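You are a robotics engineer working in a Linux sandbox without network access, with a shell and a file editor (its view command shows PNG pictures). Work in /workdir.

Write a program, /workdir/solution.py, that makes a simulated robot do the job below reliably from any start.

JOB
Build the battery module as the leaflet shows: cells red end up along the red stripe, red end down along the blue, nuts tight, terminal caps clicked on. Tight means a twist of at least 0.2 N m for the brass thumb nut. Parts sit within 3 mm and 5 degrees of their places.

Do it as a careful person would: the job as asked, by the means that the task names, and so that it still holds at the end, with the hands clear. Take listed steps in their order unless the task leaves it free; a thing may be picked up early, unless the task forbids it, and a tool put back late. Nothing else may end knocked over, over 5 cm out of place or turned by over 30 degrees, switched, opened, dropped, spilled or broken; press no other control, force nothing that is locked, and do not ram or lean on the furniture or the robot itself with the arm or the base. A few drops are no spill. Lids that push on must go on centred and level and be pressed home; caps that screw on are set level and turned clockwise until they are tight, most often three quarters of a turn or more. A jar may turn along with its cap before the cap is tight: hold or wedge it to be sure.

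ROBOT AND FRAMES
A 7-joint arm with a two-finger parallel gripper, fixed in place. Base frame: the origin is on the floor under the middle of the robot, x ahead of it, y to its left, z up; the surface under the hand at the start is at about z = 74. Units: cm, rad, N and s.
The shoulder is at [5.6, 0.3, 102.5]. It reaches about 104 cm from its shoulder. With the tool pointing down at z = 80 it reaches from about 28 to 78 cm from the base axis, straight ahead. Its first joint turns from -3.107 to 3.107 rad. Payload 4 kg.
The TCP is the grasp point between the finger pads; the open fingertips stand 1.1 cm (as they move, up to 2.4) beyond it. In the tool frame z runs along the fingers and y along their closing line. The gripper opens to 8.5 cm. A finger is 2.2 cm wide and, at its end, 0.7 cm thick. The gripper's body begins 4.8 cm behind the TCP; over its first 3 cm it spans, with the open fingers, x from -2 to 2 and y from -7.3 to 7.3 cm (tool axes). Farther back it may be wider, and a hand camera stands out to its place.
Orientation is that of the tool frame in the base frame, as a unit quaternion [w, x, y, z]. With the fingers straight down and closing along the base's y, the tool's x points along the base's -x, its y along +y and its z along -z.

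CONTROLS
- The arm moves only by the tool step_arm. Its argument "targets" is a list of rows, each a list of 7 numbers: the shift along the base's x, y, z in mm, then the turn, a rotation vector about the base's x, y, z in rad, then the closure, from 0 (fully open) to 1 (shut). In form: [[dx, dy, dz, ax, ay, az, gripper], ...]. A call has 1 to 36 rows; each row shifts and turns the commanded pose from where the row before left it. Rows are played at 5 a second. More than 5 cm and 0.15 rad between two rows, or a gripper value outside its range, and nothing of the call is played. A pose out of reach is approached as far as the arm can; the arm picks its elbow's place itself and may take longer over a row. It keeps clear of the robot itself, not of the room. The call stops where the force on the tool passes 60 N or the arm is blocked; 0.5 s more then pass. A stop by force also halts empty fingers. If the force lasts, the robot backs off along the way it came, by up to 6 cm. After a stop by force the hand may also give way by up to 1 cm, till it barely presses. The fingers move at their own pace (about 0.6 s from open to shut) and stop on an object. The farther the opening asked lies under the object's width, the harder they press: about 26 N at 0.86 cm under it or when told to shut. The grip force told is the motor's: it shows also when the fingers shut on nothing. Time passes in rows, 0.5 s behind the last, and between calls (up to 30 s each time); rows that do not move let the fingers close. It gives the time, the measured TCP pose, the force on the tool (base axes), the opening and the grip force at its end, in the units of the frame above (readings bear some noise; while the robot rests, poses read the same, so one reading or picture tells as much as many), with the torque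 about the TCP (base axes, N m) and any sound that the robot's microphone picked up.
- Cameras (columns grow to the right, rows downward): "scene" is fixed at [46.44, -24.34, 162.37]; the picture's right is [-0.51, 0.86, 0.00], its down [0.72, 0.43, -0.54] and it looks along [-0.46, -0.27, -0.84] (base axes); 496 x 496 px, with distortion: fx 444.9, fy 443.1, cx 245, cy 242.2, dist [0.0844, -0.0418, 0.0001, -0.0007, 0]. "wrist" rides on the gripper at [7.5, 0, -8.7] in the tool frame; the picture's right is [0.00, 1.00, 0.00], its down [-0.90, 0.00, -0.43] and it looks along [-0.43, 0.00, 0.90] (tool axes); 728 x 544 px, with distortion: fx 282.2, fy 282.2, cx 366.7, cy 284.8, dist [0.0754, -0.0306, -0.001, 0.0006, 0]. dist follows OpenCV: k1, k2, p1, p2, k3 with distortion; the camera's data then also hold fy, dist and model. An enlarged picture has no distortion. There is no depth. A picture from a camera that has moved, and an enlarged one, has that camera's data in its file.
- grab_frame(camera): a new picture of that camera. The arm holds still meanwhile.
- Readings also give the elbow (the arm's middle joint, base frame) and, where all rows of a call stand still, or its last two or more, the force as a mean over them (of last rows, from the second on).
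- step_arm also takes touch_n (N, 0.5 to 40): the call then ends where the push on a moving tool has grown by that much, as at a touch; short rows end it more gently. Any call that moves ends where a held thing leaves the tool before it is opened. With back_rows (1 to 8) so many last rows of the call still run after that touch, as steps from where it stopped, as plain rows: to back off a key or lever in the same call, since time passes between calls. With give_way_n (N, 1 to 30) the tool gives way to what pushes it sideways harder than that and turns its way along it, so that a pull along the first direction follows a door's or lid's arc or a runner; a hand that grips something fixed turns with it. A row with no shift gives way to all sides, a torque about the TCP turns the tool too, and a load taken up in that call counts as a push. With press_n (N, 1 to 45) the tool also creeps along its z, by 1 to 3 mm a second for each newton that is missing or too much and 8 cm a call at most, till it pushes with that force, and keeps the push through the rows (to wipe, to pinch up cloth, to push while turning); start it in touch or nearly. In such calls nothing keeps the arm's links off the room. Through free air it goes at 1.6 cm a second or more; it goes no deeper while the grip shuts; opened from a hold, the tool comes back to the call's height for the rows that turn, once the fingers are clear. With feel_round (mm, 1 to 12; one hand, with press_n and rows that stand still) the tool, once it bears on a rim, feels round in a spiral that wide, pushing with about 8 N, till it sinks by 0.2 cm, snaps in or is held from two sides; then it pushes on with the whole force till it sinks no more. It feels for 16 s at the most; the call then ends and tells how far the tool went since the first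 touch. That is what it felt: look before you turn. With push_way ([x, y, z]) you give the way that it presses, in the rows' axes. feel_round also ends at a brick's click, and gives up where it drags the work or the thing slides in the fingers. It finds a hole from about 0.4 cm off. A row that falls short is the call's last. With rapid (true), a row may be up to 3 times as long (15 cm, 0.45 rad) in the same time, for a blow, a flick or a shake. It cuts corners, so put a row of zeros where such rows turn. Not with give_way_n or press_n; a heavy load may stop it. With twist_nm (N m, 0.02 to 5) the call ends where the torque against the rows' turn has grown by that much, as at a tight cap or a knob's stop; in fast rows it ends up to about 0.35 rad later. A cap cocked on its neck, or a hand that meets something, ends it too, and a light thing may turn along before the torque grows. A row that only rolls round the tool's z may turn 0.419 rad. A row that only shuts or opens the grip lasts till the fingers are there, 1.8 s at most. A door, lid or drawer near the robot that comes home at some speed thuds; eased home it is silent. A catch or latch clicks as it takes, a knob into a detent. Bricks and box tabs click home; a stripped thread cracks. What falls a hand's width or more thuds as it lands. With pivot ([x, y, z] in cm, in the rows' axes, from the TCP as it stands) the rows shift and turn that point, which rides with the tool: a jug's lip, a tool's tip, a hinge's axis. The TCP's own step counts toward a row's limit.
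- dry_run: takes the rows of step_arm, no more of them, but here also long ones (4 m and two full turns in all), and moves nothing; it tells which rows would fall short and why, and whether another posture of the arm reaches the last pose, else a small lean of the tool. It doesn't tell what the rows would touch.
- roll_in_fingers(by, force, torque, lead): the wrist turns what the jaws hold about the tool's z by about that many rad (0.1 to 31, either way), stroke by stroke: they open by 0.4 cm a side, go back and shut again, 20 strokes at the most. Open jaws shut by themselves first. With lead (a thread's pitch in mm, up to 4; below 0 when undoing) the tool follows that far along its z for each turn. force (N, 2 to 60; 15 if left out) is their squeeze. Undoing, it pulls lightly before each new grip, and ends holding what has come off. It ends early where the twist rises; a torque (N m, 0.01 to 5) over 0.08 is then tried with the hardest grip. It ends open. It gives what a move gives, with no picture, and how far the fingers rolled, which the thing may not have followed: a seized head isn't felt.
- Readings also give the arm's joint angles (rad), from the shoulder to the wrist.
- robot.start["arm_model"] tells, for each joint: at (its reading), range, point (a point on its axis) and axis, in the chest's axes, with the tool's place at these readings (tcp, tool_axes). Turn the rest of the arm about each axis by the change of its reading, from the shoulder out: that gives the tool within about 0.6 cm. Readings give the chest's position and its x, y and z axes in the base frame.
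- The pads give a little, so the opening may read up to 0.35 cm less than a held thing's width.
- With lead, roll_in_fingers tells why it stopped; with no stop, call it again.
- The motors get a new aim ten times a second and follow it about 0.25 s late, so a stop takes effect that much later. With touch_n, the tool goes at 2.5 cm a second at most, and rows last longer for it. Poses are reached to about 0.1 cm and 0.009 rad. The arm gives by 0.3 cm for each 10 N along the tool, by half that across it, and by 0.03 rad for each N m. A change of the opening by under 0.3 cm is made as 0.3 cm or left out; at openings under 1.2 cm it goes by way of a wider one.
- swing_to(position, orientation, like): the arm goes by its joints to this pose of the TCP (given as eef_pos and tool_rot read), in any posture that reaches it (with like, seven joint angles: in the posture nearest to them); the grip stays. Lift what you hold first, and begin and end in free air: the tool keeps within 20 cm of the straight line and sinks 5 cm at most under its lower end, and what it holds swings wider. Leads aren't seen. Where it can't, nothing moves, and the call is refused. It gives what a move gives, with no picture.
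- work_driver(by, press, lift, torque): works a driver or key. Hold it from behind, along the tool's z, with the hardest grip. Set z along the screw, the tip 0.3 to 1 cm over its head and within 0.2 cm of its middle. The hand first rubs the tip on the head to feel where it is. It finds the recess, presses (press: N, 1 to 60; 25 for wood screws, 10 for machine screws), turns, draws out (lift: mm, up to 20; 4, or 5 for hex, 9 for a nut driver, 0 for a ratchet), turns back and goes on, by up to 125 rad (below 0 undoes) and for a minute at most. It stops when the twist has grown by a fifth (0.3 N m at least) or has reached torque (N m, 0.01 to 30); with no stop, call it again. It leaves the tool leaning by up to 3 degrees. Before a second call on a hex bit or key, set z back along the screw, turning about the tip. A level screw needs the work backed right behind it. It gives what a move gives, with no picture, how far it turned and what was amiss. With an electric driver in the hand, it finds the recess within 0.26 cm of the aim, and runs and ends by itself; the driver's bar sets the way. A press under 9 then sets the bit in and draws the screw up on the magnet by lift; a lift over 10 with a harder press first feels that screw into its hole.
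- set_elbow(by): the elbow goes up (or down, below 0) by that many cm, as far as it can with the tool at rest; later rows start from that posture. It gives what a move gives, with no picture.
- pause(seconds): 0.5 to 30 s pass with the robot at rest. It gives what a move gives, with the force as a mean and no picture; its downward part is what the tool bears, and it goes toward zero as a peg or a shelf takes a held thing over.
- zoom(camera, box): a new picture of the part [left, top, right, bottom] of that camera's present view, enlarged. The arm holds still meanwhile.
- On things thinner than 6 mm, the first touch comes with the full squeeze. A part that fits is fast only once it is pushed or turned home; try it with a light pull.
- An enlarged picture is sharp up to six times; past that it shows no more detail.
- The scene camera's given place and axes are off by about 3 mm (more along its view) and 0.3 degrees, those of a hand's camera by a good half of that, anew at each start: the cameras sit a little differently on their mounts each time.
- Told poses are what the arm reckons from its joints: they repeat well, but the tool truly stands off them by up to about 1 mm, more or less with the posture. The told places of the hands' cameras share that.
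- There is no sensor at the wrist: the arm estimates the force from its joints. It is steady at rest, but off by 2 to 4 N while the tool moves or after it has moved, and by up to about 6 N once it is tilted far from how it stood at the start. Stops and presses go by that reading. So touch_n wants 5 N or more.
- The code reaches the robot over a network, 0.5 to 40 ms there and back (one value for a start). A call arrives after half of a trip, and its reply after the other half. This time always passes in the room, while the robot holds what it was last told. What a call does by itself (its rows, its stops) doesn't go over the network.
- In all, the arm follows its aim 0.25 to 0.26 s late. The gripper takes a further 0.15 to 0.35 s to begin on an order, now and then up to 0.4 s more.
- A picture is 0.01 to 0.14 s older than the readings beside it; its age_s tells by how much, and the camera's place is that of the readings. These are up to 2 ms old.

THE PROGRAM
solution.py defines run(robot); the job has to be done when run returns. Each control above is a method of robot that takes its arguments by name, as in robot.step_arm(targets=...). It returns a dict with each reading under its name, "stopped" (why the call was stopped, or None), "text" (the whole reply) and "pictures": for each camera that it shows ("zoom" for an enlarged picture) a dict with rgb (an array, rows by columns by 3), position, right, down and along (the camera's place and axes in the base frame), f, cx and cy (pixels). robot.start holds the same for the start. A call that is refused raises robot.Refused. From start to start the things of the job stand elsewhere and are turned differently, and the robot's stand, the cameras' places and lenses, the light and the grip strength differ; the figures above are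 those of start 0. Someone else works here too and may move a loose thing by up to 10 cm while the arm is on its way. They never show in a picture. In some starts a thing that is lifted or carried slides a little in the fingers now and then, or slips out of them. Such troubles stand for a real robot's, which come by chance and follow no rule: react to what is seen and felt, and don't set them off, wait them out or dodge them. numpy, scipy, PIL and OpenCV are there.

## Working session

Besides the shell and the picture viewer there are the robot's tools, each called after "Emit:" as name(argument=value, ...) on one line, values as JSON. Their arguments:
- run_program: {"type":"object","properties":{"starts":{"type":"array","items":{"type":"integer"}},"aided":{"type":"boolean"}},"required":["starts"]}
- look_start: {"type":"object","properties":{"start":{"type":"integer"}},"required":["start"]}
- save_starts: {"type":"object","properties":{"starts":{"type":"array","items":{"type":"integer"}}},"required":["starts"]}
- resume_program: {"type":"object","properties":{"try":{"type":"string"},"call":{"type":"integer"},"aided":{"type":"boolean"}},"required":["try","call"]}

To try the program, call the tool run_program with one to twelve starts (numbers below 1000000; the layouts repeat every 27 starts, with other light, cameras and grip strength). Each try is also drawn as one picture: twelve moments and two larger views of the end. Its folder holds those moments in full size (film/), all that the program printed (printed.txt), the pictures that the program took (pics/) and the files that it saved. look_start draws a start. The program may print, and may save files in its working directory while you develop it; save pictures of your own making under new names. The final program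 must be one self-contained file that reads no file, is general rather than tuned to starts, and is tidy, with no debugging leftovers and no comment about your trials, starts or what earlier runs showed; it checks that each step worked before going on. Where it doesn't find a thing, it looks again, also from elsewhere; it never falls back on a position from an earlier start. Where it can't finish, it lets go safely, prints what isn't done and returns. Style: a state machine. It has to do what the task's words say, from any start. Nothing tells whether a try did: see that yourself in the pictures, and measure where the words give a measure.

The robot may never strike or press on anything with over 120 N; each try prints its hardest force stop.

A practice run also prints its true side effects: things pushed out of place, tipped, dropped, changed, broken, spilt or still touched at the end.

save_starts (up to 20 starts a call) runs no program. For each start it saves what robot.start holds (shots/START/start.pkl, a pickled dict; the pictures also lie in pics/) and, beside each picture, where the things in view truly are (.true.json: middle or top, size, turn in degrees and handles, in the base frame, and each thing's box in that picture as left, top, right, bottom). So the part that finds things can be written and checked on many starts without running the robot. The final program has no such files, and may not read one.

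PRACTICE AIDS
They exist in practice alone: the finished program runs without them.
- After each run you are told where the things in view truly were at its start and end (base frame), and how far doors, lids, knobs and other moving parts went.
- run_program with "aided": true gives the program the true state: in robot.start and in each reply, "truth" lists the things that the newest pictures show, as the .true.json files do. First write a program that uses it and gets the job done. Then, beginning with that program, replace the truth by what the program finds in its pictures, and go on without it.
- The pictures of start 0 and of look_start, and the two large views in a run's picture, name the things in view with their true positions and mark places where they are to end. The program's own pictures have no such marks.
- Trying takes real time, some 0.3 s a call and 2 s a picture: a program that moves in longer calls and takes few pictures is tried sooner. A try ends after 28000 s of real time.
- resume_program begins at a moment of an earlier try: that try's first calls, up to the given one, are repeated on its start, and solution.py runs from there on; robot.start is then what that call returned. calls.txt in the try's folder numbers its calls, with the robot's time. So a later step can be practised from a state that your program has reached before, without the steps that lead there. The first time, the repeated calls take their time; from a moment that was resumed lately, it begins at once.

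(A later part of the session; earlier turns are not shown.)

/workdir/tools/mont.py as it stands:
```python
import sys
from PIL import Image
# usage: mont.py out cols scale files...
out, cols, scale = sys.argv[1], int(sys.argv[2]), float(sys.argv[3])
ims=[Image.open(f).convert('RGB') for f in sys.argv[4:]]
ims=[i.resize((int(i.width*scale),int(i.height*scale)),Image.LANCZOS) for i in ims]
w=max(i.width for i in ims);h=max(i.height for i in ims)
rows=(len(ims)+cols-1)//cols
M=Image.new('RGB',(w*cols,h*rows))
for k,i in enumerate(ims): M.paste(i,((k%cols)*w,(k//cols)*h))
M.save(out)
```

```bash
cd /workdir && cat src/20_shapes.py
```

```text
# ---------------------------------------------------------------- the parts

SOCKETS = [(x, y) for y in (1.8, -1.8) for x in (-3.9, -1.3, 1.3, 3.9)]
TRAY_HOLES = [(x, y) for y in (2.4, -2.4) for x in (-5.4, -1.8, 1.8, 5.4)]
CELL_LENGTH, CELL_RADIUS = 6.5, 0.9
POST_X, POST_TOP = 7.6, 10.0
RED_END_DOWN = at(z=CELL_LENGTH) @ about_x(np.pi)


def sphere_directions(count):
    index = np.arange(count) + 0.5
    z, angle = 1 - 2 * index / count, index * np.pi * (3 - np.sqrt(5))
    return np.c_[np.sqrt(1 - z * z) * np.cos(angle), np.sqrt(1 - z * z) * np.sin(angle), z]


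DIRECTIONS = sphere_directions(400)


def circle(x, y, z, radius, count):
    angles = (np.arange(count) + 0.5) * 2 * np.pi / count
    return np.c_[x + radius * np.cos(angles), y + radius * np.sin(angles), np.full(count, z)]


def lattice(xs, ys, zs):
    return np.stack(np.meshgrid(xs, ys, zs), -1).reshape(-1, 3).astype(float)


def border(length, width, z, pitch, corner=0.0):
    """Points along the sides of a rectangle, and the sides' directions."""
    xs, ys = (np.linspace(corner - size / 2, size / 2 - corner, max(3, int(size / pitch)))
              for size in (length, width))
    long_sides, ends = lattice(xs, (-width / 2, width / 2), z), lattice((-length / 2, length / 2), ys, z)
    ways = [(1, 0, 0)] * len(long_sides) + [(0, 1, 0)] * len(ends)
    return np.vstack([long_sides, ends]), np.array(ways, float)


class Shape:
    """What a part looks like: solids, edges, round walls and patches of colour."""

    def __init__(self):
        self.solids = Solids()
        self.edges = np.zeros((0, 7))        # point, direction, weight
        self.walls = []                      # pose, radius and length of each cylinder
        self.patches = []                    # colour, points, whether they lie beside the part

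    def add_edges(self, points, ways, weight):
        self.edges = np.vstack([self.edges, np.c_[points, ways, np.full(len(points), weight)]])

    def ring(self, x, y, z, radius, weight=1.0):
        points = circle(x, y, z, radius, 16 if radius < 0.5 else 28)
        self.add_edges(points, np.cross(UP, unit(points - (x, y, z))), weight)

    def hole(self, x, y, top, radius, weight=1.0):
        for z in (top, 0.0):
            self.ring(x, y, z, radius, weight)

    def outline(self, length, width, z, corner, y=0.0, weight=1.0):
        points, ways = border(length, width, z, 0.4, corner)
        self.add_edges(points + (0, y, 0), ways, weight)

    def slab(self, length, width, bottom, top, corner):
        self.solids += Solids.box((-length / 2, -width / 2, bottom), (length / 2, width / 2, top))
        self.outline(length, width, top, corner)
        self.outline(length, width, bottom, corner, weight=0.4)

    def rod(self, x, y, bottom, top, radius, top_radius=None):
        chamfer = 0.0 if top_radius is None else radius - top_radius
        self.solids += Solids.box((x - radius, y - radius, bottom), (x + radius, y + radius, top - chamfer), True)
        self.walls.append((at(x, y, bottom), radius, top - chamfer - bottom))
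        self.ring(x, y, top, radius - chamfer)
        self.ring(x, y, bottom, radius, 0.4)

    def paint(self, colour, *points):
        self.patches.append((colour, np.vstack(points), False))

    def surround(self, *points, colour='ground'):
        self.patches.append((colour, np.vstack(points), True))

    def include(self, other, T):
        """Adds another part's solids and edges."""
        self.solids += other.solids.moved(T)
        self.edges = np.vstack([self.edges, np.c_[carry(T, other.edges[:, :3]),
                                                  other.edges[:, 3:6] @ T[:3, :3].T, other.edges[:, 6]]])
        self.walls += [(T @ place, radius, length) for place, radius, length in other.walls]

    def edges_from(self, eye):
        """The fixed edges and the outlines of the round walls, as seen from eye."""
        edges = [self.edges]
        for T, radius, length in self.walls:
            x, y, _ = carry(inverse(T), eye)
            if np.hypot(x, y) > 1.3 * radius:
                heights = np.linspace(0.12, 0.88, max(3, int(length / 0.22))) * length
                for side in (1, -1):
                    angle = np.arctan2(y, x) + side * np.arccos(radius / np.hypot(x, y))
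                    points = carry(T, lattice(radius * np.cos(angle), radius * np.sin(angle), heights))
                    edges.append(np.c_[points, np.tile([*T[:3, 2], 1.0], (len(points), 1))])
        return np.vstack(edges)

    def skin(self):
        return self.solids.skin(0.6)

    def faces(self):
        """The outward directions of the larger faces of the hull: the sides that the part can lie on."""
        hull = ConvexHull(np.vstack(self.solids.hulls()))
        a, b, c = hull.points[hull.simplices.T]
        normals = hull.equations[:, :3]
        areas = (normals @ normals.T > 0.999) @ np.linalg.norm(np.cross(b - a, c - a), axis=1)
        return normals[areas > 0.1 * areas.max()]

    def spots(self):
        return np.vstack([points for _, points, _ in self.patches])

    def mirrors(self):
        """Which spots are of polished metal, and the surface's normal at those."""
        shiny = np.concatenate([[colour in ('metal', 'bar')] * len(points) for colour, points, _ in self.patches])
        ahead, behind = (self.solids.gap(self.spots[:, None] + step * np.eye(3)) for step in (0.2, -0.2))
        return shiny, unit(ahead - behind)

    def sight(self):
        """For each of DIRECTIONS, which spots show their colour."""
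        columns = []
        for _, points, beside in self.patches:
            starts, rays = np.tile(points, (len(DIRECTIONS), 1)), np.repeat(DIRECTIONS * 60, len(points), 0)
            if beside:
                hidden = self.solids.crossed(starts - rays, starts + rays, 0.2)
            else:
                hidden = self.solids.crossed(starts + rays / 120, starts + rays, 0.15)
            columns.append(~hidden.reshape(len(DIRECTIONS), -1))
        return np.hstack(columns)


def away_from(points, holes, radius):
    return points[np.all(np.linalg.norm(points[:, None, :2] - np.array(holes), axis=2) > radius, axis=1)]


def spread(half, count):
    return np.linspace(-half, half, count)


def base_shape():
    shape = Shape()
    shape.slab(19.6, 10.0, 0, 1.2, 1.0)
    shape.slab(11.6, 6.2, 1.2, 3.6, 0.6)
    for x, y in SOCKETS:
        shape.ring(x, y, 3.47, 0.93, 0.6)
    for side in (1, -1):
        shape.outline(11.6, 1.4, 1.2, 0.15, y=4.0 * side)
        shape.rod(2.6 * side, 0, 3.6, 4.5, 0.29, 0.2)
        shape.rod(POST_X * side, 0, 1.2, 7.0, 0.6)
        shape.rod(POST_X * side, 0, 7.0, POST_TOP, 0.3, 0.2)
    shape.paint('dark', lattice(spread(5.3, 7), (-2.6, -1.0, 1.0, 2.6), 3.6), lattice((-5.3, 5.3), (-3.1, 3.1), 1.9))
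    shape.paint('metal', lattice((-9.1, -6.6, 6.6, 9.1), (-4.3, -2.2, 2.2, 4.3), 1.2))
    stripe = lattice((-5.2, -4.4, -3.6, 3.6, 4.4, 5.2), (3.75, 4.3), 1.2)
    shape.paint('blue', stripe)
    shape.paint('red', stripe * (1, -1, 1))
    shape.surround(border(21.0, 11.4, (0.1, 1.2), 2.5)[0])
    return shape


def cooler_shape():
    shape = Shape()
    shape.slab(10.4, 1.3, 0, 2.6, 0.3)
    shape.solids += Solids.box((-5.0, -0.8, 0.1), (5.0, 0.8, 2.5))
    for side in (1, -1):
        shape.hole(2.6 * side, 0, 2.6, 0.42, 2.0)
        shape.ring(2.6 * side, 0, 2.48, 0.3, 0.5)
        for z in (0.1, 2.5):
            points = lattice(spread(4.7, 24), 0.8 * side, z)
            shape.add_edges(points, np.tile((1.0, 0, 0), (len(points), 1)), 0.5)
    corners = lattice((-5.17, 5.17), (-0.62, 0.62), 1.3 + spread(1.1, 8))
    shape.add_edges(corners, np.tile(UP, (len(corners), 1)), 0.5)
    shape.paint('metal', lattice((-4.8, -3.8, -1.4, 0, 1.4, 3.8, 4.8), (-0.3, 0.3), (0, 2.6)),
                lattice((-5.2, 5.2), (-0.3, 0.3), (0.5, 1.3, 2.1)))
    shape.paint('metal or blue', lattice(spread(4.4, 6), (-0.8, 0.8), (0.7, 1.9)))
    shape.surround(border(11.4, 2.6, (0.1, 2.6), 1.3)[0])
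    return shape


def cell_shape():
    shape = Shape()
    shape.rod(0, 0, 0, CELL_LENGTH, CELL_RADIUS)
    shape.edges[:, 6] = 1.0
    shape.ring(0, 0, CELL_LENGTH, 0.66)
    shape.ring(0, 0, CELL_LENGTH, 0.405, 0.5)
    shape.ring(0, 0, 0, 0.736)
    shape.paint('green', *(circle(0, 0, z, CELL_RADIUS, 8) for z in (0.5, 1.4, 2.6, 3.8)))
    shape.paint('not red', circle(0, 0, 0, 0.8, 8))
    shape.paint('red', circle(0, 0, 6.0, CELL_RADIUS, 10), circle(0, 0, CELL_LENGTH, 0.78, 10))
    shape.paint('not cell', circle(0, 0, 0, 0.35, 6), circle(0, 0, CELL_LENGTH, 0.3, 6))
    shape.surround(*(circle(0, 0, z, 1.35, 10) for z in (0, 3.25, CELL_LENGTH)), colour='not cell')
    return shape


def frame_shape():
    shape = Shape()
    shape.slab(17.6, 6.0, 0, 0.9, 0.7)
    shape.rod(0, 0, 0.9, 3.2, 0.85, 0.75)
    for x, y in SOCKETS:
        shape.hole(x, y, 0.9, 0.95)
    for side in (1, -1):
        shape.hole(POST_X * side, 0, 0.9, 0.32, 2.0)
    faces = lattice(spread(8.2, 12), (-2.5, -0.4, 0.4, 2.5), (0, 0.9))
    shape.paint('orange', away_from(away_from(faces, SOCKETS, 1.25), [(-POST_X, 0), (POST_X, 0)], 0.65))
    shape.surround(border(18.8, 7.2, (0, 0.9), 2.0)[0])
    return shape


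def bar_shape():
    shape = Shape()
    shape.slab(11.6, 1.55, 0, 0.3, 0.4)
    shape.rod(2.6, 0, 0.3, 1.6, 0.6, 0.52)
    shape.rod(2.6, 0, 1.6, 2.6, 0.3, 0.2)
    for side in (1, -1):
        shape.hole(5.2 * side, 0, 0.3, 0.235, 2.0)
    shape.paint('bar', away_from(lattice(spread(5.4, 12), (-0.45, 0.45), (0, 0.3)), [(2.6, 0)], 0.8),
                lattice(spread(5.2, 10), (-0.62, 0.62), 0.15))
    shape.paint('not table', circle(2.6, 0, 0.9, 0.5, 8), circle(2.6, 0, 1.3, 0.5, 8), circle(2.6, 0, 2.1, 0.2, 8))
    shape.surround(border(12.5, 2.45, 0.15, 1.0)[0])
    return shape


def clamp_shape():
    shape = Shape()
    shape.slab(17.6, 5.4, 0, 0.8, 0.7)
    shape.hole(0, 0, 0.8, 0.955)
    for side in (1, -1):
        shape.hole(2.6 * side, -1.8 * side, 0.8, 0.645)
        shape.hole(POST_X * side, 0, 0.8, 0.31, 2.0)
    holes = [(0, 0), (2.6, -1.8), (-2.6, 1.8), (POST_X, 0), (-POST_X, 0)]
    shape.paint('yellow', away_from(lattice(spread(8.2, 10), (-2.2, 0, 2.2), (0, 0.8)), holes, 1.2))
    shape.surround(border(18.8, 6.6, (0, 0.8), 2.0)[0])
    return shape


def nut_shape():
    shape = Shape()
    shape.rod(0, 0, 0.48, 1.4, 1.275, 1.205)
    shape.rod(0, 0, 0, 0.48, 0.69)
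    shape.solids += Solids.box((-0.9, -0.9, 0.48), (0.9, 0.9, 1.4), True)
    shape.ring(0, 0, 1.315, 1.275, 0.4)
    shape.hole(0, 0, 1.4, 0.347, 2.0)
    shape.paint('yellow', *(circle(0, 0, z, r, 10) for z, r in ((1.4, 0.9), (0.9, 1.29), (0, 0.6))))
    shape.surround(circle(0, 0, 0.2, 1.75, 14), circle(0, 0, 1.4, 1.75, 14))
    return shape


def cap_shape(colour):
    shape = Shape()
    shape.rod(0, 0, 0, 1.5, 0.75, 0.6)
    shape.solids += Solids.box((-0.6, -0.6, 1.35), (0.6, 0.6, 1.5), True)
    shape.ring(0, 0, 1.35, 0.75, 0.7)
    shape.ring(0, 0, 0, 0.33, 1.5)
    shape.paint(colour, circle(0, 0, 1.5, 0.4, 8), circle(0, 0, 0.5, 0.75, 10), circle(0, 0, 1.0, 0.75, 10),
                circle(0, 0, 0, 0.55, 8))
    shape.surround(circle(0, 0, 0, 1.2, 12), circle(0, 0, 1.4, 1.2, 12))
    return shape


def tray_shape():
    shape = Shape()
    shape.slab(14.8, 8.8, 0, 2.4, 0.6)
    for x, y in TRAY_HOLES:
        shape.ring(x, y, 2.4, 0.97, 0.5)
    top = lattice((-6.9, -3.6, 0, 3.6, 6.9), (-3.9, -1.3, 0, 1.3, 3.9), 2.4)
    shape.paint('metal or cell', top)
    shape.paint('metal', top)
    shape.surround(border(16.0, 10.0, (0, 2.4), 2.0)[0], colour='ground or cell')
    return shape


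def rack_shape():
    shape = Shape()
    shape.solids += Solids.box((-6.2, -0.6, 0), (6.2, 0.6, 0.8))
    for side in (1, -1):
        rail = Shape()
        rail.slab(0.95, 16.8, 0, 1.2, 0.2)
        shape.include(rail, at(6.2 * side))
    shape.paint('blue', lattice((-6.2, 6.2), spread(7.8, 11), 1.2))
    shape.paint('blue', lattice(spread(4.8, 7), 0, 0.8))
    shape.surround(lattice((-7.5, -4.9, 4.9, 7.5), (-7.5, -5, -2.5, 2.5, 5, 7.5), 0.6),
                   lattice((-6.2, 6.2), (-9.2, 9.2), 0.6), lattice((-3, 0, 3), (-1.5, 1.5), 0.4), colour='table')
    return shape


def leaflet_shape():
    """The stand with the leaflet. Its origin is the middle of the front foot; it leans toward +y."""
    face = Shape()
    face.solids += Solids.box((-21.2, 0, -0.4), (21.2, 29.7, 0))
    face.outline(42.4, 29.7, 0, 0.5, y=14.85)
    lean = about_x(1.1)
    shape = Shape()
    shape.include(face, lean)
    shape.solids += Solids.box((-21.2, 6.0, 0), (21.2, 19.0, 11.0))
    shape.paint('not table', carry(lean, lattice(spread(20.0, 11), (0.9, 5.0, 12.0), 0)))
    shape.paint('paper', carry(lean, lattice(spread(20.0, 14), (0.6, 2.0), 0)))
    shape.surround(lattice(spread(20.0, 14), -1.0, 0))
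    shape.surround(lattice((-22.6, 22.6), (0, 0.7, 1.5), 0))
    return shape


@dataclass(frozen=True)
class Kind:
    shape: Shape
    count: int
    seed: tuple             # colour by which it is sought, and the heights at which that shows
    rests: tuple            # the poses in which it can stand or lie on the table
    span: float             # turn about the vertical after which it looks the same
    radius: float

    @property
    def pitch(self):
        """Spacing of the places at which it is sought."""
        return float(np.clip(0.1 * self.radius, 0.4, 1.2))

    @property
    def middle(self):
        return self.shape.solids.poses[0, :3, 3]

    def centred(self, place, axes):
        """The pose with these axes that has the part's middle at a place."""
        return pose(place - axes @ self.middle, axes)


def on_side(radius):
    return at(z=radius) @ about_y(np.pi / 2)


UPRIGHT = np.eye(4)
KINDS = {
    'leaflet': Kind(leaflet_shape(), 1, ('paper', (0.0,)), (UPRIGHT,), 2 * np.pi, 22.0),
    'base': Kind(base_shape(), 1, ('dark', (3.6,)), (UPRIGHT,), 2 * np.pi, 11.0),
    'frame': Kind(frame_shape(), 1, ('orange', (1.5,)), (at(z=0.6),), np.pi, 9.3),
    'clamp': Kind(clamp_shape(), 1, ('yellow', (2.0,)), (at(z=1.2),), np.pi, 9.2),
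    'tray': Kind(tray_shape(), 1, ('metal or cell', (2.4,)), (UPRIGHT,), np.pi, 8.6),
    'cell': Kind(cell_shape(), 8, ('cell', (0.9, 3.5, 6.5)), (UPRIGHT, RED_END_DOWN, on_side(0.9)), 0.0, 0.9),
    'cooler': Kind(cooler_shape(), 1, ('metal', (2.6,)), (UPRIGHT,), np.pi, 5.3),
    'bar': Kind(bar_shape(), 2, ('bar', (0.3,)), (UPRIGHT,), 2 * np.pi, 5.9),
    'nut': Kind(nut_shape(), 2, ('yellow', (1.4,)), (UPRIGHT,), 0.0, 1.3),
    'red cap': Kind(cap_shape('red'), 1, ('red', (1.3,)), (UPRIGHT,), 0.0, 0.75),
    'black cap': Kind(cap_shape('dark'), 1, ('dark', (1.3,)), (UPRIGHT,), 0.0, 0.75),
    'rack': Kind(rack_shape(), 1, ('blue', (0.8,)), (UPRIGHT,), np.pi, 10.5),
}

# The colour by which a part is sought when it has gone astray, then the patches that look like it.
HUES = {
    'cooler': ('metal or blue', 'metal', 'blue', 'bar'),
    'cell': ('green',),
    'frame': ('orange', 'bar'),
    'bar': ('bar', 'metal', 'orange'),
    'clamp': ('yellow',),
    'nut': ('brass',),
    'red cap': ('red',),
    'black cap': ('dark',),
}
```

```bash
cd /workdir/runs/023_start85 && grep -n -E "^ ?(360|361|379|380|408|409|419|420)\b" calls.txt | cut -c1-150; python ../../tools/mont.py ../../out/m.png 2 0.9 v0361.jpg v0380.jpg v0409.jpg v0420.jpg
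```

```text
360:360 666.1 s zoom
361:361 679.4 s step_arm
379:379 710.2 s zoom
380:380 722.4 s step_arm
408:408 758.7 s zoom
409:409 759.6 s step_arm
419:419 793.4 s grab_frame
420:420 797.6 s step_arm
```

View /workdir/out/m.png

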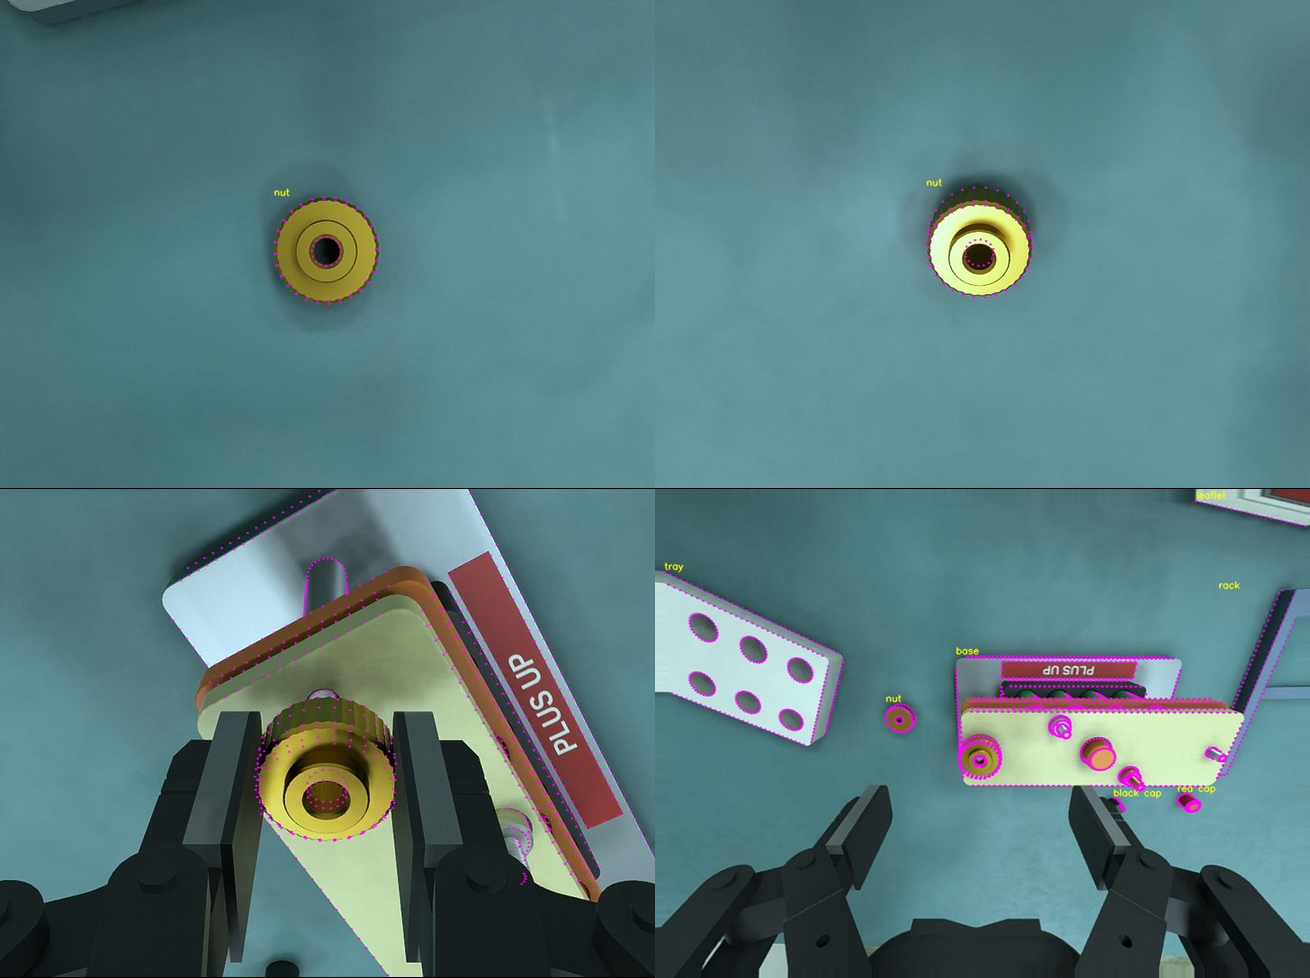

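```bash
cd /workdir && cat src/40_world.py; cat dev/t_pins.py
```

```text
# ---------------------------------------------------------------- what lies where

SHOULDER = np.array([6.0, 0.0, 102.5])
OWN_SPACE = 45.0            # radius round the shoulder in which nothing stands but the table
TABLE_TOP = Solids.box((-200, -200, TABLE - 20), (200, 200, TABLE))
SEARCH_ORDER = (['leaflet'], ['base'], ['frame', 'clamp'], ['tray'], ['cell'], ['cooler', 'bar'], ['nut'],
                ['red cap'], ['rack'], ['black cap'])


def reach_of(point):
    return float(np.hypot(point[0] - SHOULDER[0], point[1] - SHOULDER[1]))


def bearing_of(point):
    return float(np.arctan2(point[1] - SHOULDER[1], point[0] - SHOULDER[0]))


def outward(point):
    return unit((point - SHOULDER) * (1, 1, 0))


def convincing(colour, fit):
    return colour > (0.45 if fit.plain else 0.65) and fit.support > 0.3 and colour + fit.support > 1.28


def levelled(kind, T):
    """The pose turned about the part's middle until it lies flat on its nearest side."""
    down = -T[2, :3]
    sides = kind.shape.faces if kind.span else [UP, -UP, unit(down * (1, 1, 0))]
    levelling = turn(shortest_turn(T[:3, :3] @ max(sides, key=down.dot), -UP))
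    return kind.centred(carry(T, kind.middle), levelling @ T[:3, :3])


def look_alikes(kind, T):
    """The poses in which a part's main body fills about the same room: a round one in any attitude that is level."""
    if kind.span:
        turns = [UPRIGHT, about_x(np.pi)] + [about_y(np.pi), at(yaw=np.pi)] * int(kind.span > np.pi)
        attitudes = [T @ half_turn for half_turn in turns]
    else:
        attitudes = [T, UPRIGHT, RED_END_DOWN] + [at(yaw=yaw) @ on_side(0) for yaw in np.arange(12) * np.pi / 6]
    return [kind.centred(carry(T, kind.middle), attitude[:3, :3]) for attitude in attitudes]


def oddness(kind, T):
    """Penalty on the match of a part that does not lie flat."""
    return 0.2 * (lean_between(T, levelled(kind, T)) > 0.08)


def rested(kind, T, eye, solids):
    """The pose moved along the line of sight until the part rests on the table or on a solid; or None."""
    skin = carry(T, kind.shape.skin)
    skin = np.vstack([skin[::len(skin) // 60 + 1], skin[np.argsort(skin[:, 2])[:8]]])
    shifts = np.outer(np.arange(-5, 5, 0.1), unit(carry(T, kind.middle) - eye))
    gaps, above = ((solids + TABLE_TOP).gap(skin + shifts[:, None] + UP * rise, 0.5) for rise in (0.0, 0.3))
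    borne = ((gaps < 0.04) & (above > 0.04)).any(1)
    landings = shifts[1:][borne[1:] & ~borne[:-1] & (gaps[1:].min(1) > -0.35)]
    return shifted(T, min(landings, key=np.linalg.norm)) if len(landings) else None


@dataclass(eq=False)
class Thing:
    name: str
    pose: np.ndarray
    warmth: float = 0.0         # how coppery it has looked
    merit: float = 0.0          # how well it matched when last seen
    sharpness: float = 0.0      # pixels per cm of the picture that it was last measured in
    showing: float = 0.0        # how well it matches in the newest picture
    askew: bool = False         # it is in none of its usual resting poses
    sure: bool = True           # its attitude is beyond doubt

    @property
    def kind(self):
        return KINDS[self.name]

    @property
    def solids(self):
        return self.kind.shape.solids.moved(self.pose)

    @property
    def skin(self):
        return carry(self.pose, self.kind.shape.skin)

    @property
    def middle(self):
        return carry(self.pose, self.kind.middle)


class Ground:
    """A map of the table's top, in squares of 1 cm. Walls and clutter lie outside of what it knows."""
    CORNER = np.array([-80, -85])

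    def __init__(self):
        self.grid = lattice(np.arange(175) + self.CORNER[0], np.arange(171) + self.CORNER[1], TABLE).reshape(171, 175, 3)
        self.bare = np.zeros(self.grid.shape[:2], bool)
        self.inland = self.beyond = None

    @staticmethod
    def depths(mask):
        return cv2.distanceTransform(mask.astype(np.uint8), cv2.DIST_L2, 5)

    def update(self, view, solids):
        pixels = view.project(self.grid)
        seen = view.lookup(view.clear & ~view.cover(solids, 0.8), pixels)
        seen &= np.linalg.norm(self.grid[..., :2] - view.eye[:2], axis=2) < 1.3 * (view.eye[2] - TABLE)
        self.bare[seen] = view.lookup(cv2.dilate(view.colours['table'], np.ones((3, 3))), pixels)[seen] > 0.4
        top = (self.bare | (solids.gap(self.grid, 3.0) < 3.0)).astype(np.uint8)
        top = cv2.morphologyEx(top, cv2.MORPH_CLOSE, np.ones((11, 11), np.uint8)) > 0
        self.inland = self.depths(top)
        self.beyond = self.depths(~top & (np.linalg.norm(self.grid[..., :2] - SHOULDER[:2], axis=2) > OWN_SPACE))

    def values(self, image, points):
        x, y = np.clip(np.rint(np.reshape(points, (-1, 3))[:, :2] - self.CORNER), 0, (174, 170)).astype(int).T
        return image[y, x]

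    def margin(self, points):
        """How far the points are from the edge of the known table top."""
        return self.values(self.inland, points)

    def overhang(self, points):
        """How far the points stand out over what is not known to be free."""
        return float(self.values(self.beyond, points).max())

    def bare_spots(self, vacated):
        """Places on the table, and the radius of bare table round each; the vacated solids count as gone."""
        room = self.depths(self.bare | (vacated.gap(self.grid, 3.0) < 2.0))
        return self.grid[room > 2], room[room > 2]


class World:
    """The things on the table, kept up to date from pictures."""

    def __init__(self):
        self.ground = Ground()
        self.things = []            # all that is on the table, the base included
        self.mounted = []           # parts of the module, with poses in the base's frame
        self.held = None
        self.astray = {}            # kinds that are sought in every attitude, each with poses to try first
        self.mirages = []           # places at which a close look has not borne out a stray part

    def all(self, name):
        return [thing for thing in self.things if thing.name == name]

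    def one(self, name):
        return next(iter(self.all(name)), None)

    def expected(self, name):
        """How many things of a kind should be on the table."""
        return KINDS[name].count - sum(thing.name == name for thing in self.mounted + [self.held] if thing)

    def missing(self, name):
        return max(0, self.expected(name) - len(self.all(name)))

    def unsure(self):
        return [thing for thing in self.things if not thing.sure]

    def lose(self, name, hints=()):
        """From now on, a part of this kind may lie anywhere and in any attitude."""
        self.astray[name], self.mirages = list(itertools.product(hints, (0.4, 1.5))), []

    def drop(self, things):
        self.things = [thing for thing in self.things if thing not in things]

    def shape_of(self, thing):
        """The thing's shape; that of the base includes what is mounted on it."""
        if thing.name != 'base' or not self.mounted:
            return thing.kind.shape
        shape = Shape()
        shape.include(thing.kind.shape, np.eye(4))
        for part in self.mounted:
            shape.include(part.kind.shape, part.pose)
        return shape

    def pieces(self):
        """All things and mounted parts, each where it is in the room."""
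        parts = [Thing(part.name, base.pose @ part.pose) for base in self.all('base') for part in self.mounted]
        return self.things + parts + ([self.held] if self.held else [])

    def solids(self, but=()):
        return sum((piece.solids for piece in self.pieces() if piece not in but), Solids())

    def surroundings(self, thing):
        """The solids of all that is not the thing, or mounted on it."""
        others = self.things + [self.held] if thing.name == 'base' else self.pieces()
        return sum((other.solids for other in others if other and other is not thing), Solids())

    # ---- one thing

    def measure(self, view, thing, slack, blockers, either_way=True):
        """Fits a thing near its pose. It rests on the table, unless it is askew or on the rack."""
        starts = [thing.pose] + ([thing.pose @ at(yaw=np.pi)] if thing.name == 'bar' and either_way else [])
        if thing.askew:
            fits = [fit for start in starts for fit in self.fits_askew(view, thing.kind, start, slack, blockers)]
            return max(fits, key=lambda fit: fit.support - oddness(thing.kind, fit.pose), default=Fit(thing.pose, 0, 1))
        spin = min(0.1, 0.4 * slack / thing.kind.radius ** 0.5) if thing.kind.span else 0
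        if thing.name in ('frame', 'clamp'):
            sigma = [slack, slack, slack, 0.25 * slack, 0.15 * slack, spin]
        else:
            sigma = [slack, slack, 0, 0, 0, 0.2 * slack if abs(thing.pose[2, 2]) < 0.5 else spin]
        fits = [fit_edges(view, self.shape_of(thing), start, np.array(sigma), blockers) for start in starts]
        return max(fits, key=lambda fit: fit.support)

    @staticmethod
    def fits_askew(view, kind, start, slack, blockers):
        """Fits of a part lying flat and leaning. One picture tells its distance badly; what it rests on does."""
        spin = 0.5 * min(slack, 0.5) / kind.shape.solids.halves.max() ** 0.5
        free = fit_edges(view, kind.shape, start, np.array([0.5 * slack, 0.5 * slack, 1.4 * slack, spin, spin, spin]),
                         blockers, axes=view.axes_toward(start[:3, 3]))
        if free.support < 0.3:
            yield free
            return
        for T, lean in ((levelled(kind, start), 0.01), (levelled(kind, free.pose), 0.01), (free.pose, spin / 2)):
            T = rested(kind, T, view.eye, blockers)
            if T is not None:
                yield fit_edges(view, kind.shape, T, np.array([0.15, 0.15, 0.03, lean, lean, spin]), blockers)

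    @staticmethod
    def note_warmth(view, bar, T):
        spots = view.project(carry(T, bar.kind.shape.patches[0][1]))
        warmth = view.lookup(view.colours['warmth'], spots)[view.lookup(view.clear, spots)]
        if len(warmth) > 8:
            bar.warmth = max(bar.warmth, float(np.percentile(warmth, 70)))

    def telling(self, view, thing):
        """Mask of the pixels in which no other known thing has the colour of this one."""
        others = [piece for piece in self.pieces() if piece is not thing]
        patches = [(carry(other.pose, points), colour in HUES[thing.name]) for other in others
                   for colour, points, beside in other.kind.shape.patches if not beside and 'not ' not in colour]
        alike = np.zeros(view.clear.shape, np.uint8)
        margin = lattice((-0.6, 0.6), (-0.6, 0.6), (-0.8, 0.1))
        for points, matches in sorted(patches, key=lambda patch: round(patch[0][:, 2].mean(), 1)):
            view.fill(alike, (points[:, None] + margin * matches).reshape(-1, 3), matches)
        twins = sum((other.solids for other in others if other.name in (thing.name, 'leaflet')), Solids())
        return view.clear & (alike == 0) & ~view.cover(twins, 0.1)

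    def judge(self, view, thing, T, known=None):
        """Colour score of a thing at a pose, and the share of it that is in sight."""
        others = self.solids(but=[thing])
        if known is None:
            known = self.telling(view, thing) if thing.askew else view.clear & ~view.cover(others, 0.1)
        hue = HUES[thing.name][0] if thing.askew else None
        (score,), (share,) = colour_score(view, thing.kind.shape, T, known, hue, others)
        return score, share

    def confirm(self, view, thing):
        """Measures a thing anew. True: it is there; False: it is gone; None: the picture leaves a doubt."""
        score, share = self.judge(view, thing, thing.pose)
        thing.showing = 0.0
        if share < 0.35:
            return None
        fit = self.measure(view, thing, 0.35, self.surroundings(thing), either_way=not thing.askew)
        fitted, _ = self.judge(view, thing, fit.pose)
        sharpness = view.sharpness(thing.middle) * fit.share
        if convincing(fitted, fit):
            if thing.name == 'bar':
                self.note_warmth(view, thing, fit.pose)
            thing.showing = fitted + fit.support + 0.4 * share
            thing.merit = max(thing.merit, thing.showing)
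            moved = distance(fit.pose[:3, 3], thing.pose[:3, 3]) > 0.4 and fitted > score + 0.05
            if moved or sharpness > 0.7 * thing.sharpness:
                thing.pose, thing.sharpness = fit.pose, sharpness
            return True if fit.support > {'cell': 0.3, 'base': 0.6}.get(thing.name, 0.72) else None
        colour, telling = max(score, fitted), sharpness > min(10.0, 0.7 * thing.sharpness)
        gone = colour < 0.3 or (telling and fit.support < 0.7 and (colour < 0.5 or fit.support < 0.25))
        return False if share > 0.5 and gone else None

    def plausible(self, thing):
        if thing.name == 'leaflet':
            return reach_of(thing.pose[:3, 3]) > 65 and thing.pose[:3, 1] @ outward(thing.pose[:3, 3]) > 0.8
        if thing.name in self.astray:
            off_table = reach_of(thing.middle) > 90 or (thing.askew and self.ground.margin(thing.skin).min() < 1)
            if off_table or sum(distance(thing.middle, place) < 1.5 for place in self.mirages) > 1:
                return False
        twins = [other for other in self.pieces() if other.name == thing.name]
        return not thing.askew or all(distance(thing.middle, twin.middle) > 1.3 for twin in twins)

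    def accept(self, view, thing, fit, known=None):
        """Rates a newly fitted thing. Tells whether it matches well enough."""
        thing.pose = fit.pose
        if fit.support < 0.3 or not self.plausible(thing):
            return False
        score, share = self.judge(view, thing, fit.pose, known)
        thing.merit = score + fit.support + 0.4 * share - thing.askew * (0.1 + oddness(thing.kind, fit.pose))
        thing.sharpness, thing.showing = view.sharpness(thing.middle) * fit.share, fit.support
        if thing.name == 'bar':
            self.note_warmth(view, thing, fit.pose)
        return convincing(score, fit) and share > (0.25 if thing.name in ('leaflet', 'rack') else 0.45)

    # ---- the whole picture

    @staticmethod
    def table_region(view):
        """Mask of the table top within the arm's working range."""
        table = ((view.colours['table'] > 0.6) & view.clear).astype(np.uint8)
        table = cv2.morphologyEx(table, cv2.MORPH_OPEN, np.ones((9, 9), np.uint8))
        region = np.zeros_like(table)
        if table.any():
            cv2.fillConvexPoly(region, cv2.convexHull(cv2.findNonZero(table)), 1)
        v, u = np.nonzero(region)
        region[v, u] = np.linalg.norm(view.on_plane(np.c_[u, v], TABLE)[:, :2] - SHOULDER[:2], axis=1) < 104
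        return (region > 0) & view.clear

    def seek(self, view, name, region):
        """Things in their usual resting poses that match where the picture shows something unknown."""
        kind, tray, solids = KINDS[name], self.one('tray'), self.solids()
        known = view.clear & ~view.cover(solids, 0.1)
        starts = [start for rest in kind.rests
                  for start in proposals(view, kind, rest, region & known, known, 2 * self.missing(name) + 1)]
        if name == 'cell' and tray:
            holes = [tray.pose @ at(x, y, 0.4) for x, y in TRAY_HOLES]
            starts = [start for start in starts if tray.solids.gap(carry(start, UP * 3.25) - UP * 2) > 0]
            starts += [hole @ rest for hole in holes for rest in (UPRIGHT, RED_END_DOWN)
                       if all(distance(cell.middle[:2], hole[:2, 3]) > 1.5 for cell in self.all('cell'))]
        things = [Thing(name, start, sure=name not in self.astray) for start in starts]
        return [thing for thing in things
                if self.accept(view, thing, self.measure(view, thing, 0.8 if name == 'frame' else 0.25, solids), known)]

    def seek_strays(self, view, name, region, hints, close=False):
        """Parts of a kind that match in any attitude, also on top of other things. A hint is a pose and its slack."""
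        solids, known = self.solids(), self.telling(view, Thing(name, np.eye(4)))
        starts = stray_proposals(view, KINDS[name], HUES[name][0], solids, region, known, 24 if close else 6, close)
        found = []
        for start, slack in [*itertools.product(starts, [0.5]), *hints]:
            thing = Thing(name, start, askew=True, sure=False)
            thing.pose = self.measure(view, thing, slack, solids).pose
            fit = self.measure(view, thing, 0.3, solids, either_way=False)
            if self.accept(view, thing, fit, known):
                if fit.plain or colour_score(view, thing.kind.shape, thing.pose, known)[1] > 0.3:
                    found.append(thing)
        return found

    @staticmethod
    def same_place(view, a, b):
        if a.name == b.name == 'cell' and not (a.askew or b.askew):
            return distance(a.middle, b.middle) < 1.6
        covers = view.cover(a.solids), view.cover(b.solids)
        return (covers[0] & covers[1]).sum() > 0.4 * min(covers[0].sum(), covers[1].sum())

    def admit(self, view, old, new):
        """Takes in the best matches, as far as there are such parts and each has a place of its own."""
        kept = []
        for thing in sorted(old + new, key=lambda thing: -thing.merit):
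            rivals = [other for other in kept if thing in new or other in new]
            if self.missing(thing.name) and not any(self.same_place(view, thing, other) for other in rivals):
                kept.append(thing)
                self.things.append(thing)

    def update(self, view):
        """Checks what is known against a picture and takes in what is new.

        Things that the picture leaves in doubt compete with what is found in it.
        """
        doubted = []
        for thing in list(self.things):
            there = self.confirm(view, thing)
            if there is False:
                self.things.remove(thing)
            elif there is None and not (thing.askew and thing.sure):
                doubted.append(thing)
        region = self.table_region(view)
        for names in SEARCH_ORDER:
            old = [thing for thing in doubted if thing.name in names]
            self.drop(old)
            new = [thing for name in filter(self.expected, names) for thing in self.seek(view, name, region)]
            for thing in old:
                near = [other for other in new if other.name == thing.name and distance(other.middle, thing.middle) < 14]
                thing.merit -= 0.3 if any(other.merit > thing.showing + 0.1 for other in near) else 0.01
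                for other in near:
                    if distance(other.middle, thing.middle) < 1.5 and other.pose[:3, 2] @ thing.pose[:3, 2] > 0.9:
                        other.warmth, other.sure = max(other.warmth, thing.warmth), thing.sure
            old += [thing for thing in self.things if thing.name in names]
            self.drop(old)
            self.admit(view, old, new)
        self.ground.update(view, self.solids())
        for name, hints in list(self.astray.items()):
            old = [thing for thing in self.all(name) if not thing.sure]
            if old or self.missing(name):
                self.drop(old)
                self.admit(view, old, self.seek_strays(view, name, region, hints))
            elif not any(thing.askew for thing in self.all(name)):
                del self.astray[name]

    def right_way_round(self, view, thing):
        """Turns a long part over or end for end, where more of its edges are found and fewer are not."""
        solids = self.solids(but=[thing])
        fits = [(fit, turned) for turned, T in enumerate(look_alikes(thing.kind, thing.pose))
                for fit in [fit_edges(view, thing.kind.shape, T, np.zeros(6), solids),
                            *self.fits_askew(view, thing.kind, T, 0.3, solids)]]
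        par = 0.72 * max(fit.support for fit, _ in fits)
        evidence = [(fit.support - par) * fit.weight * self.judge(view, thing, fit.pose)[0] for fit, _ in fits]
        fit, turned = fits[np.argmax(evidence)]
        if turned:
            thing.pose, thing.askew = fit.pose, True

    def pinpoint(self, view, thing):
        """Settles in an enlarged picture how an unsure part lies, or that it is not there."""
        self.things.remove(thing)
        lying = [rested(thing.kind, T, view.eye, self.solids()) for T in look_alikes(thing.kind, thing.pose)]
        hints = [(T, 0.4) for T in [thing.pose] + lying if T is not None] + self.astray.get(thing.name, [])
        found = self.seek(view, thing.name, view.clear) + self.seek_strays(view, thing.name, view.clear, hints, True)
        best = max(found, key=lambda other: other.merit, default=None)
        if not best or best.showing < 0.45:
            self.mirages.append(thing.middle)
            return
        if best.name == 'cooler':       # it is the same either way up
            best.pose = max(look_alikes(best.kind, best.pose), key=lambda T: T[:3, 2] @ (2 * UP - outward(best.middle)))
        elif best.kind.span:
            self.right_way_round(view, best)
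        best.sure, best.warmth = True, max(best.warmth, thing.warmth)
        self.things.append(best)
"""t_pins.py OUT run:n:name ... : pinpoint again on logged close-ups (parallel)"""
import sys; sys.path.insert(0,'/workdir/dev')
from lib import *; import replay as R
from multiprocessing import Pool
S=load()
def one(a):
    r,n,name=a.split(':'); name=name.replace('_',' '); run='/workdir/runs/'+(r if '_' in r else '019_start'+r)
    v,w,s=R.view(S,run,int(n)); th=[t for t in w.things if t.name==name and not t.sure][0]; t0=time.process_time(); old=list(w.things); w.pinpoint(v,th)
    new=[t for t in w.things if t not in old]
    txt=f'{a} {time.process_time()-t0:.0f}s '+(' '.join(f'{t.middle.round(1)} z{t.pose[:3,2].round(2)} x{t.pose[:3,0].round(2)} askew {t.askew} m {t.merit:.2f} sup {t.showing:.2f}' for t in new) or 'MIRAGE')
    im=overlay(S,v,[('',t.kind.shape,t.pose) for t in new]); 
    c=v.project(new[0].middle if new else th.middle); h=int(np.clip(1.5*v.focal*max(th.kind.radius if name!='cell' else 3.3,1.3)/S.distance(v.eye,th.middle),110,min(v.height,v.width)//2)); x,y=int(np.clip(c[0],h,v.width-h)),int(np.clip(c[1],h,v.height-h))
    im=cv2.resize(im[y-h:y+h,x-h:x+h],(290,290),interpolation=cv2.INTER_AREA); cv2.putText(im,a,(3,13),0,.45,(255,255,0),1,cv2.LINE_AA)
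    return txt,im
o=Pool(2).map(one,sys.argv[1:],1); ims=[x[1] for x in o]
for t,_ in o: print(t)
while len(ims)%5: ims.append(ims[0]*0)
cv2.imwrite('/workdir/out/m.png',np.vstack([np.hstack(ims[i:i+5]) for i in range(0,len(ims),5)])[...,::-1])
```

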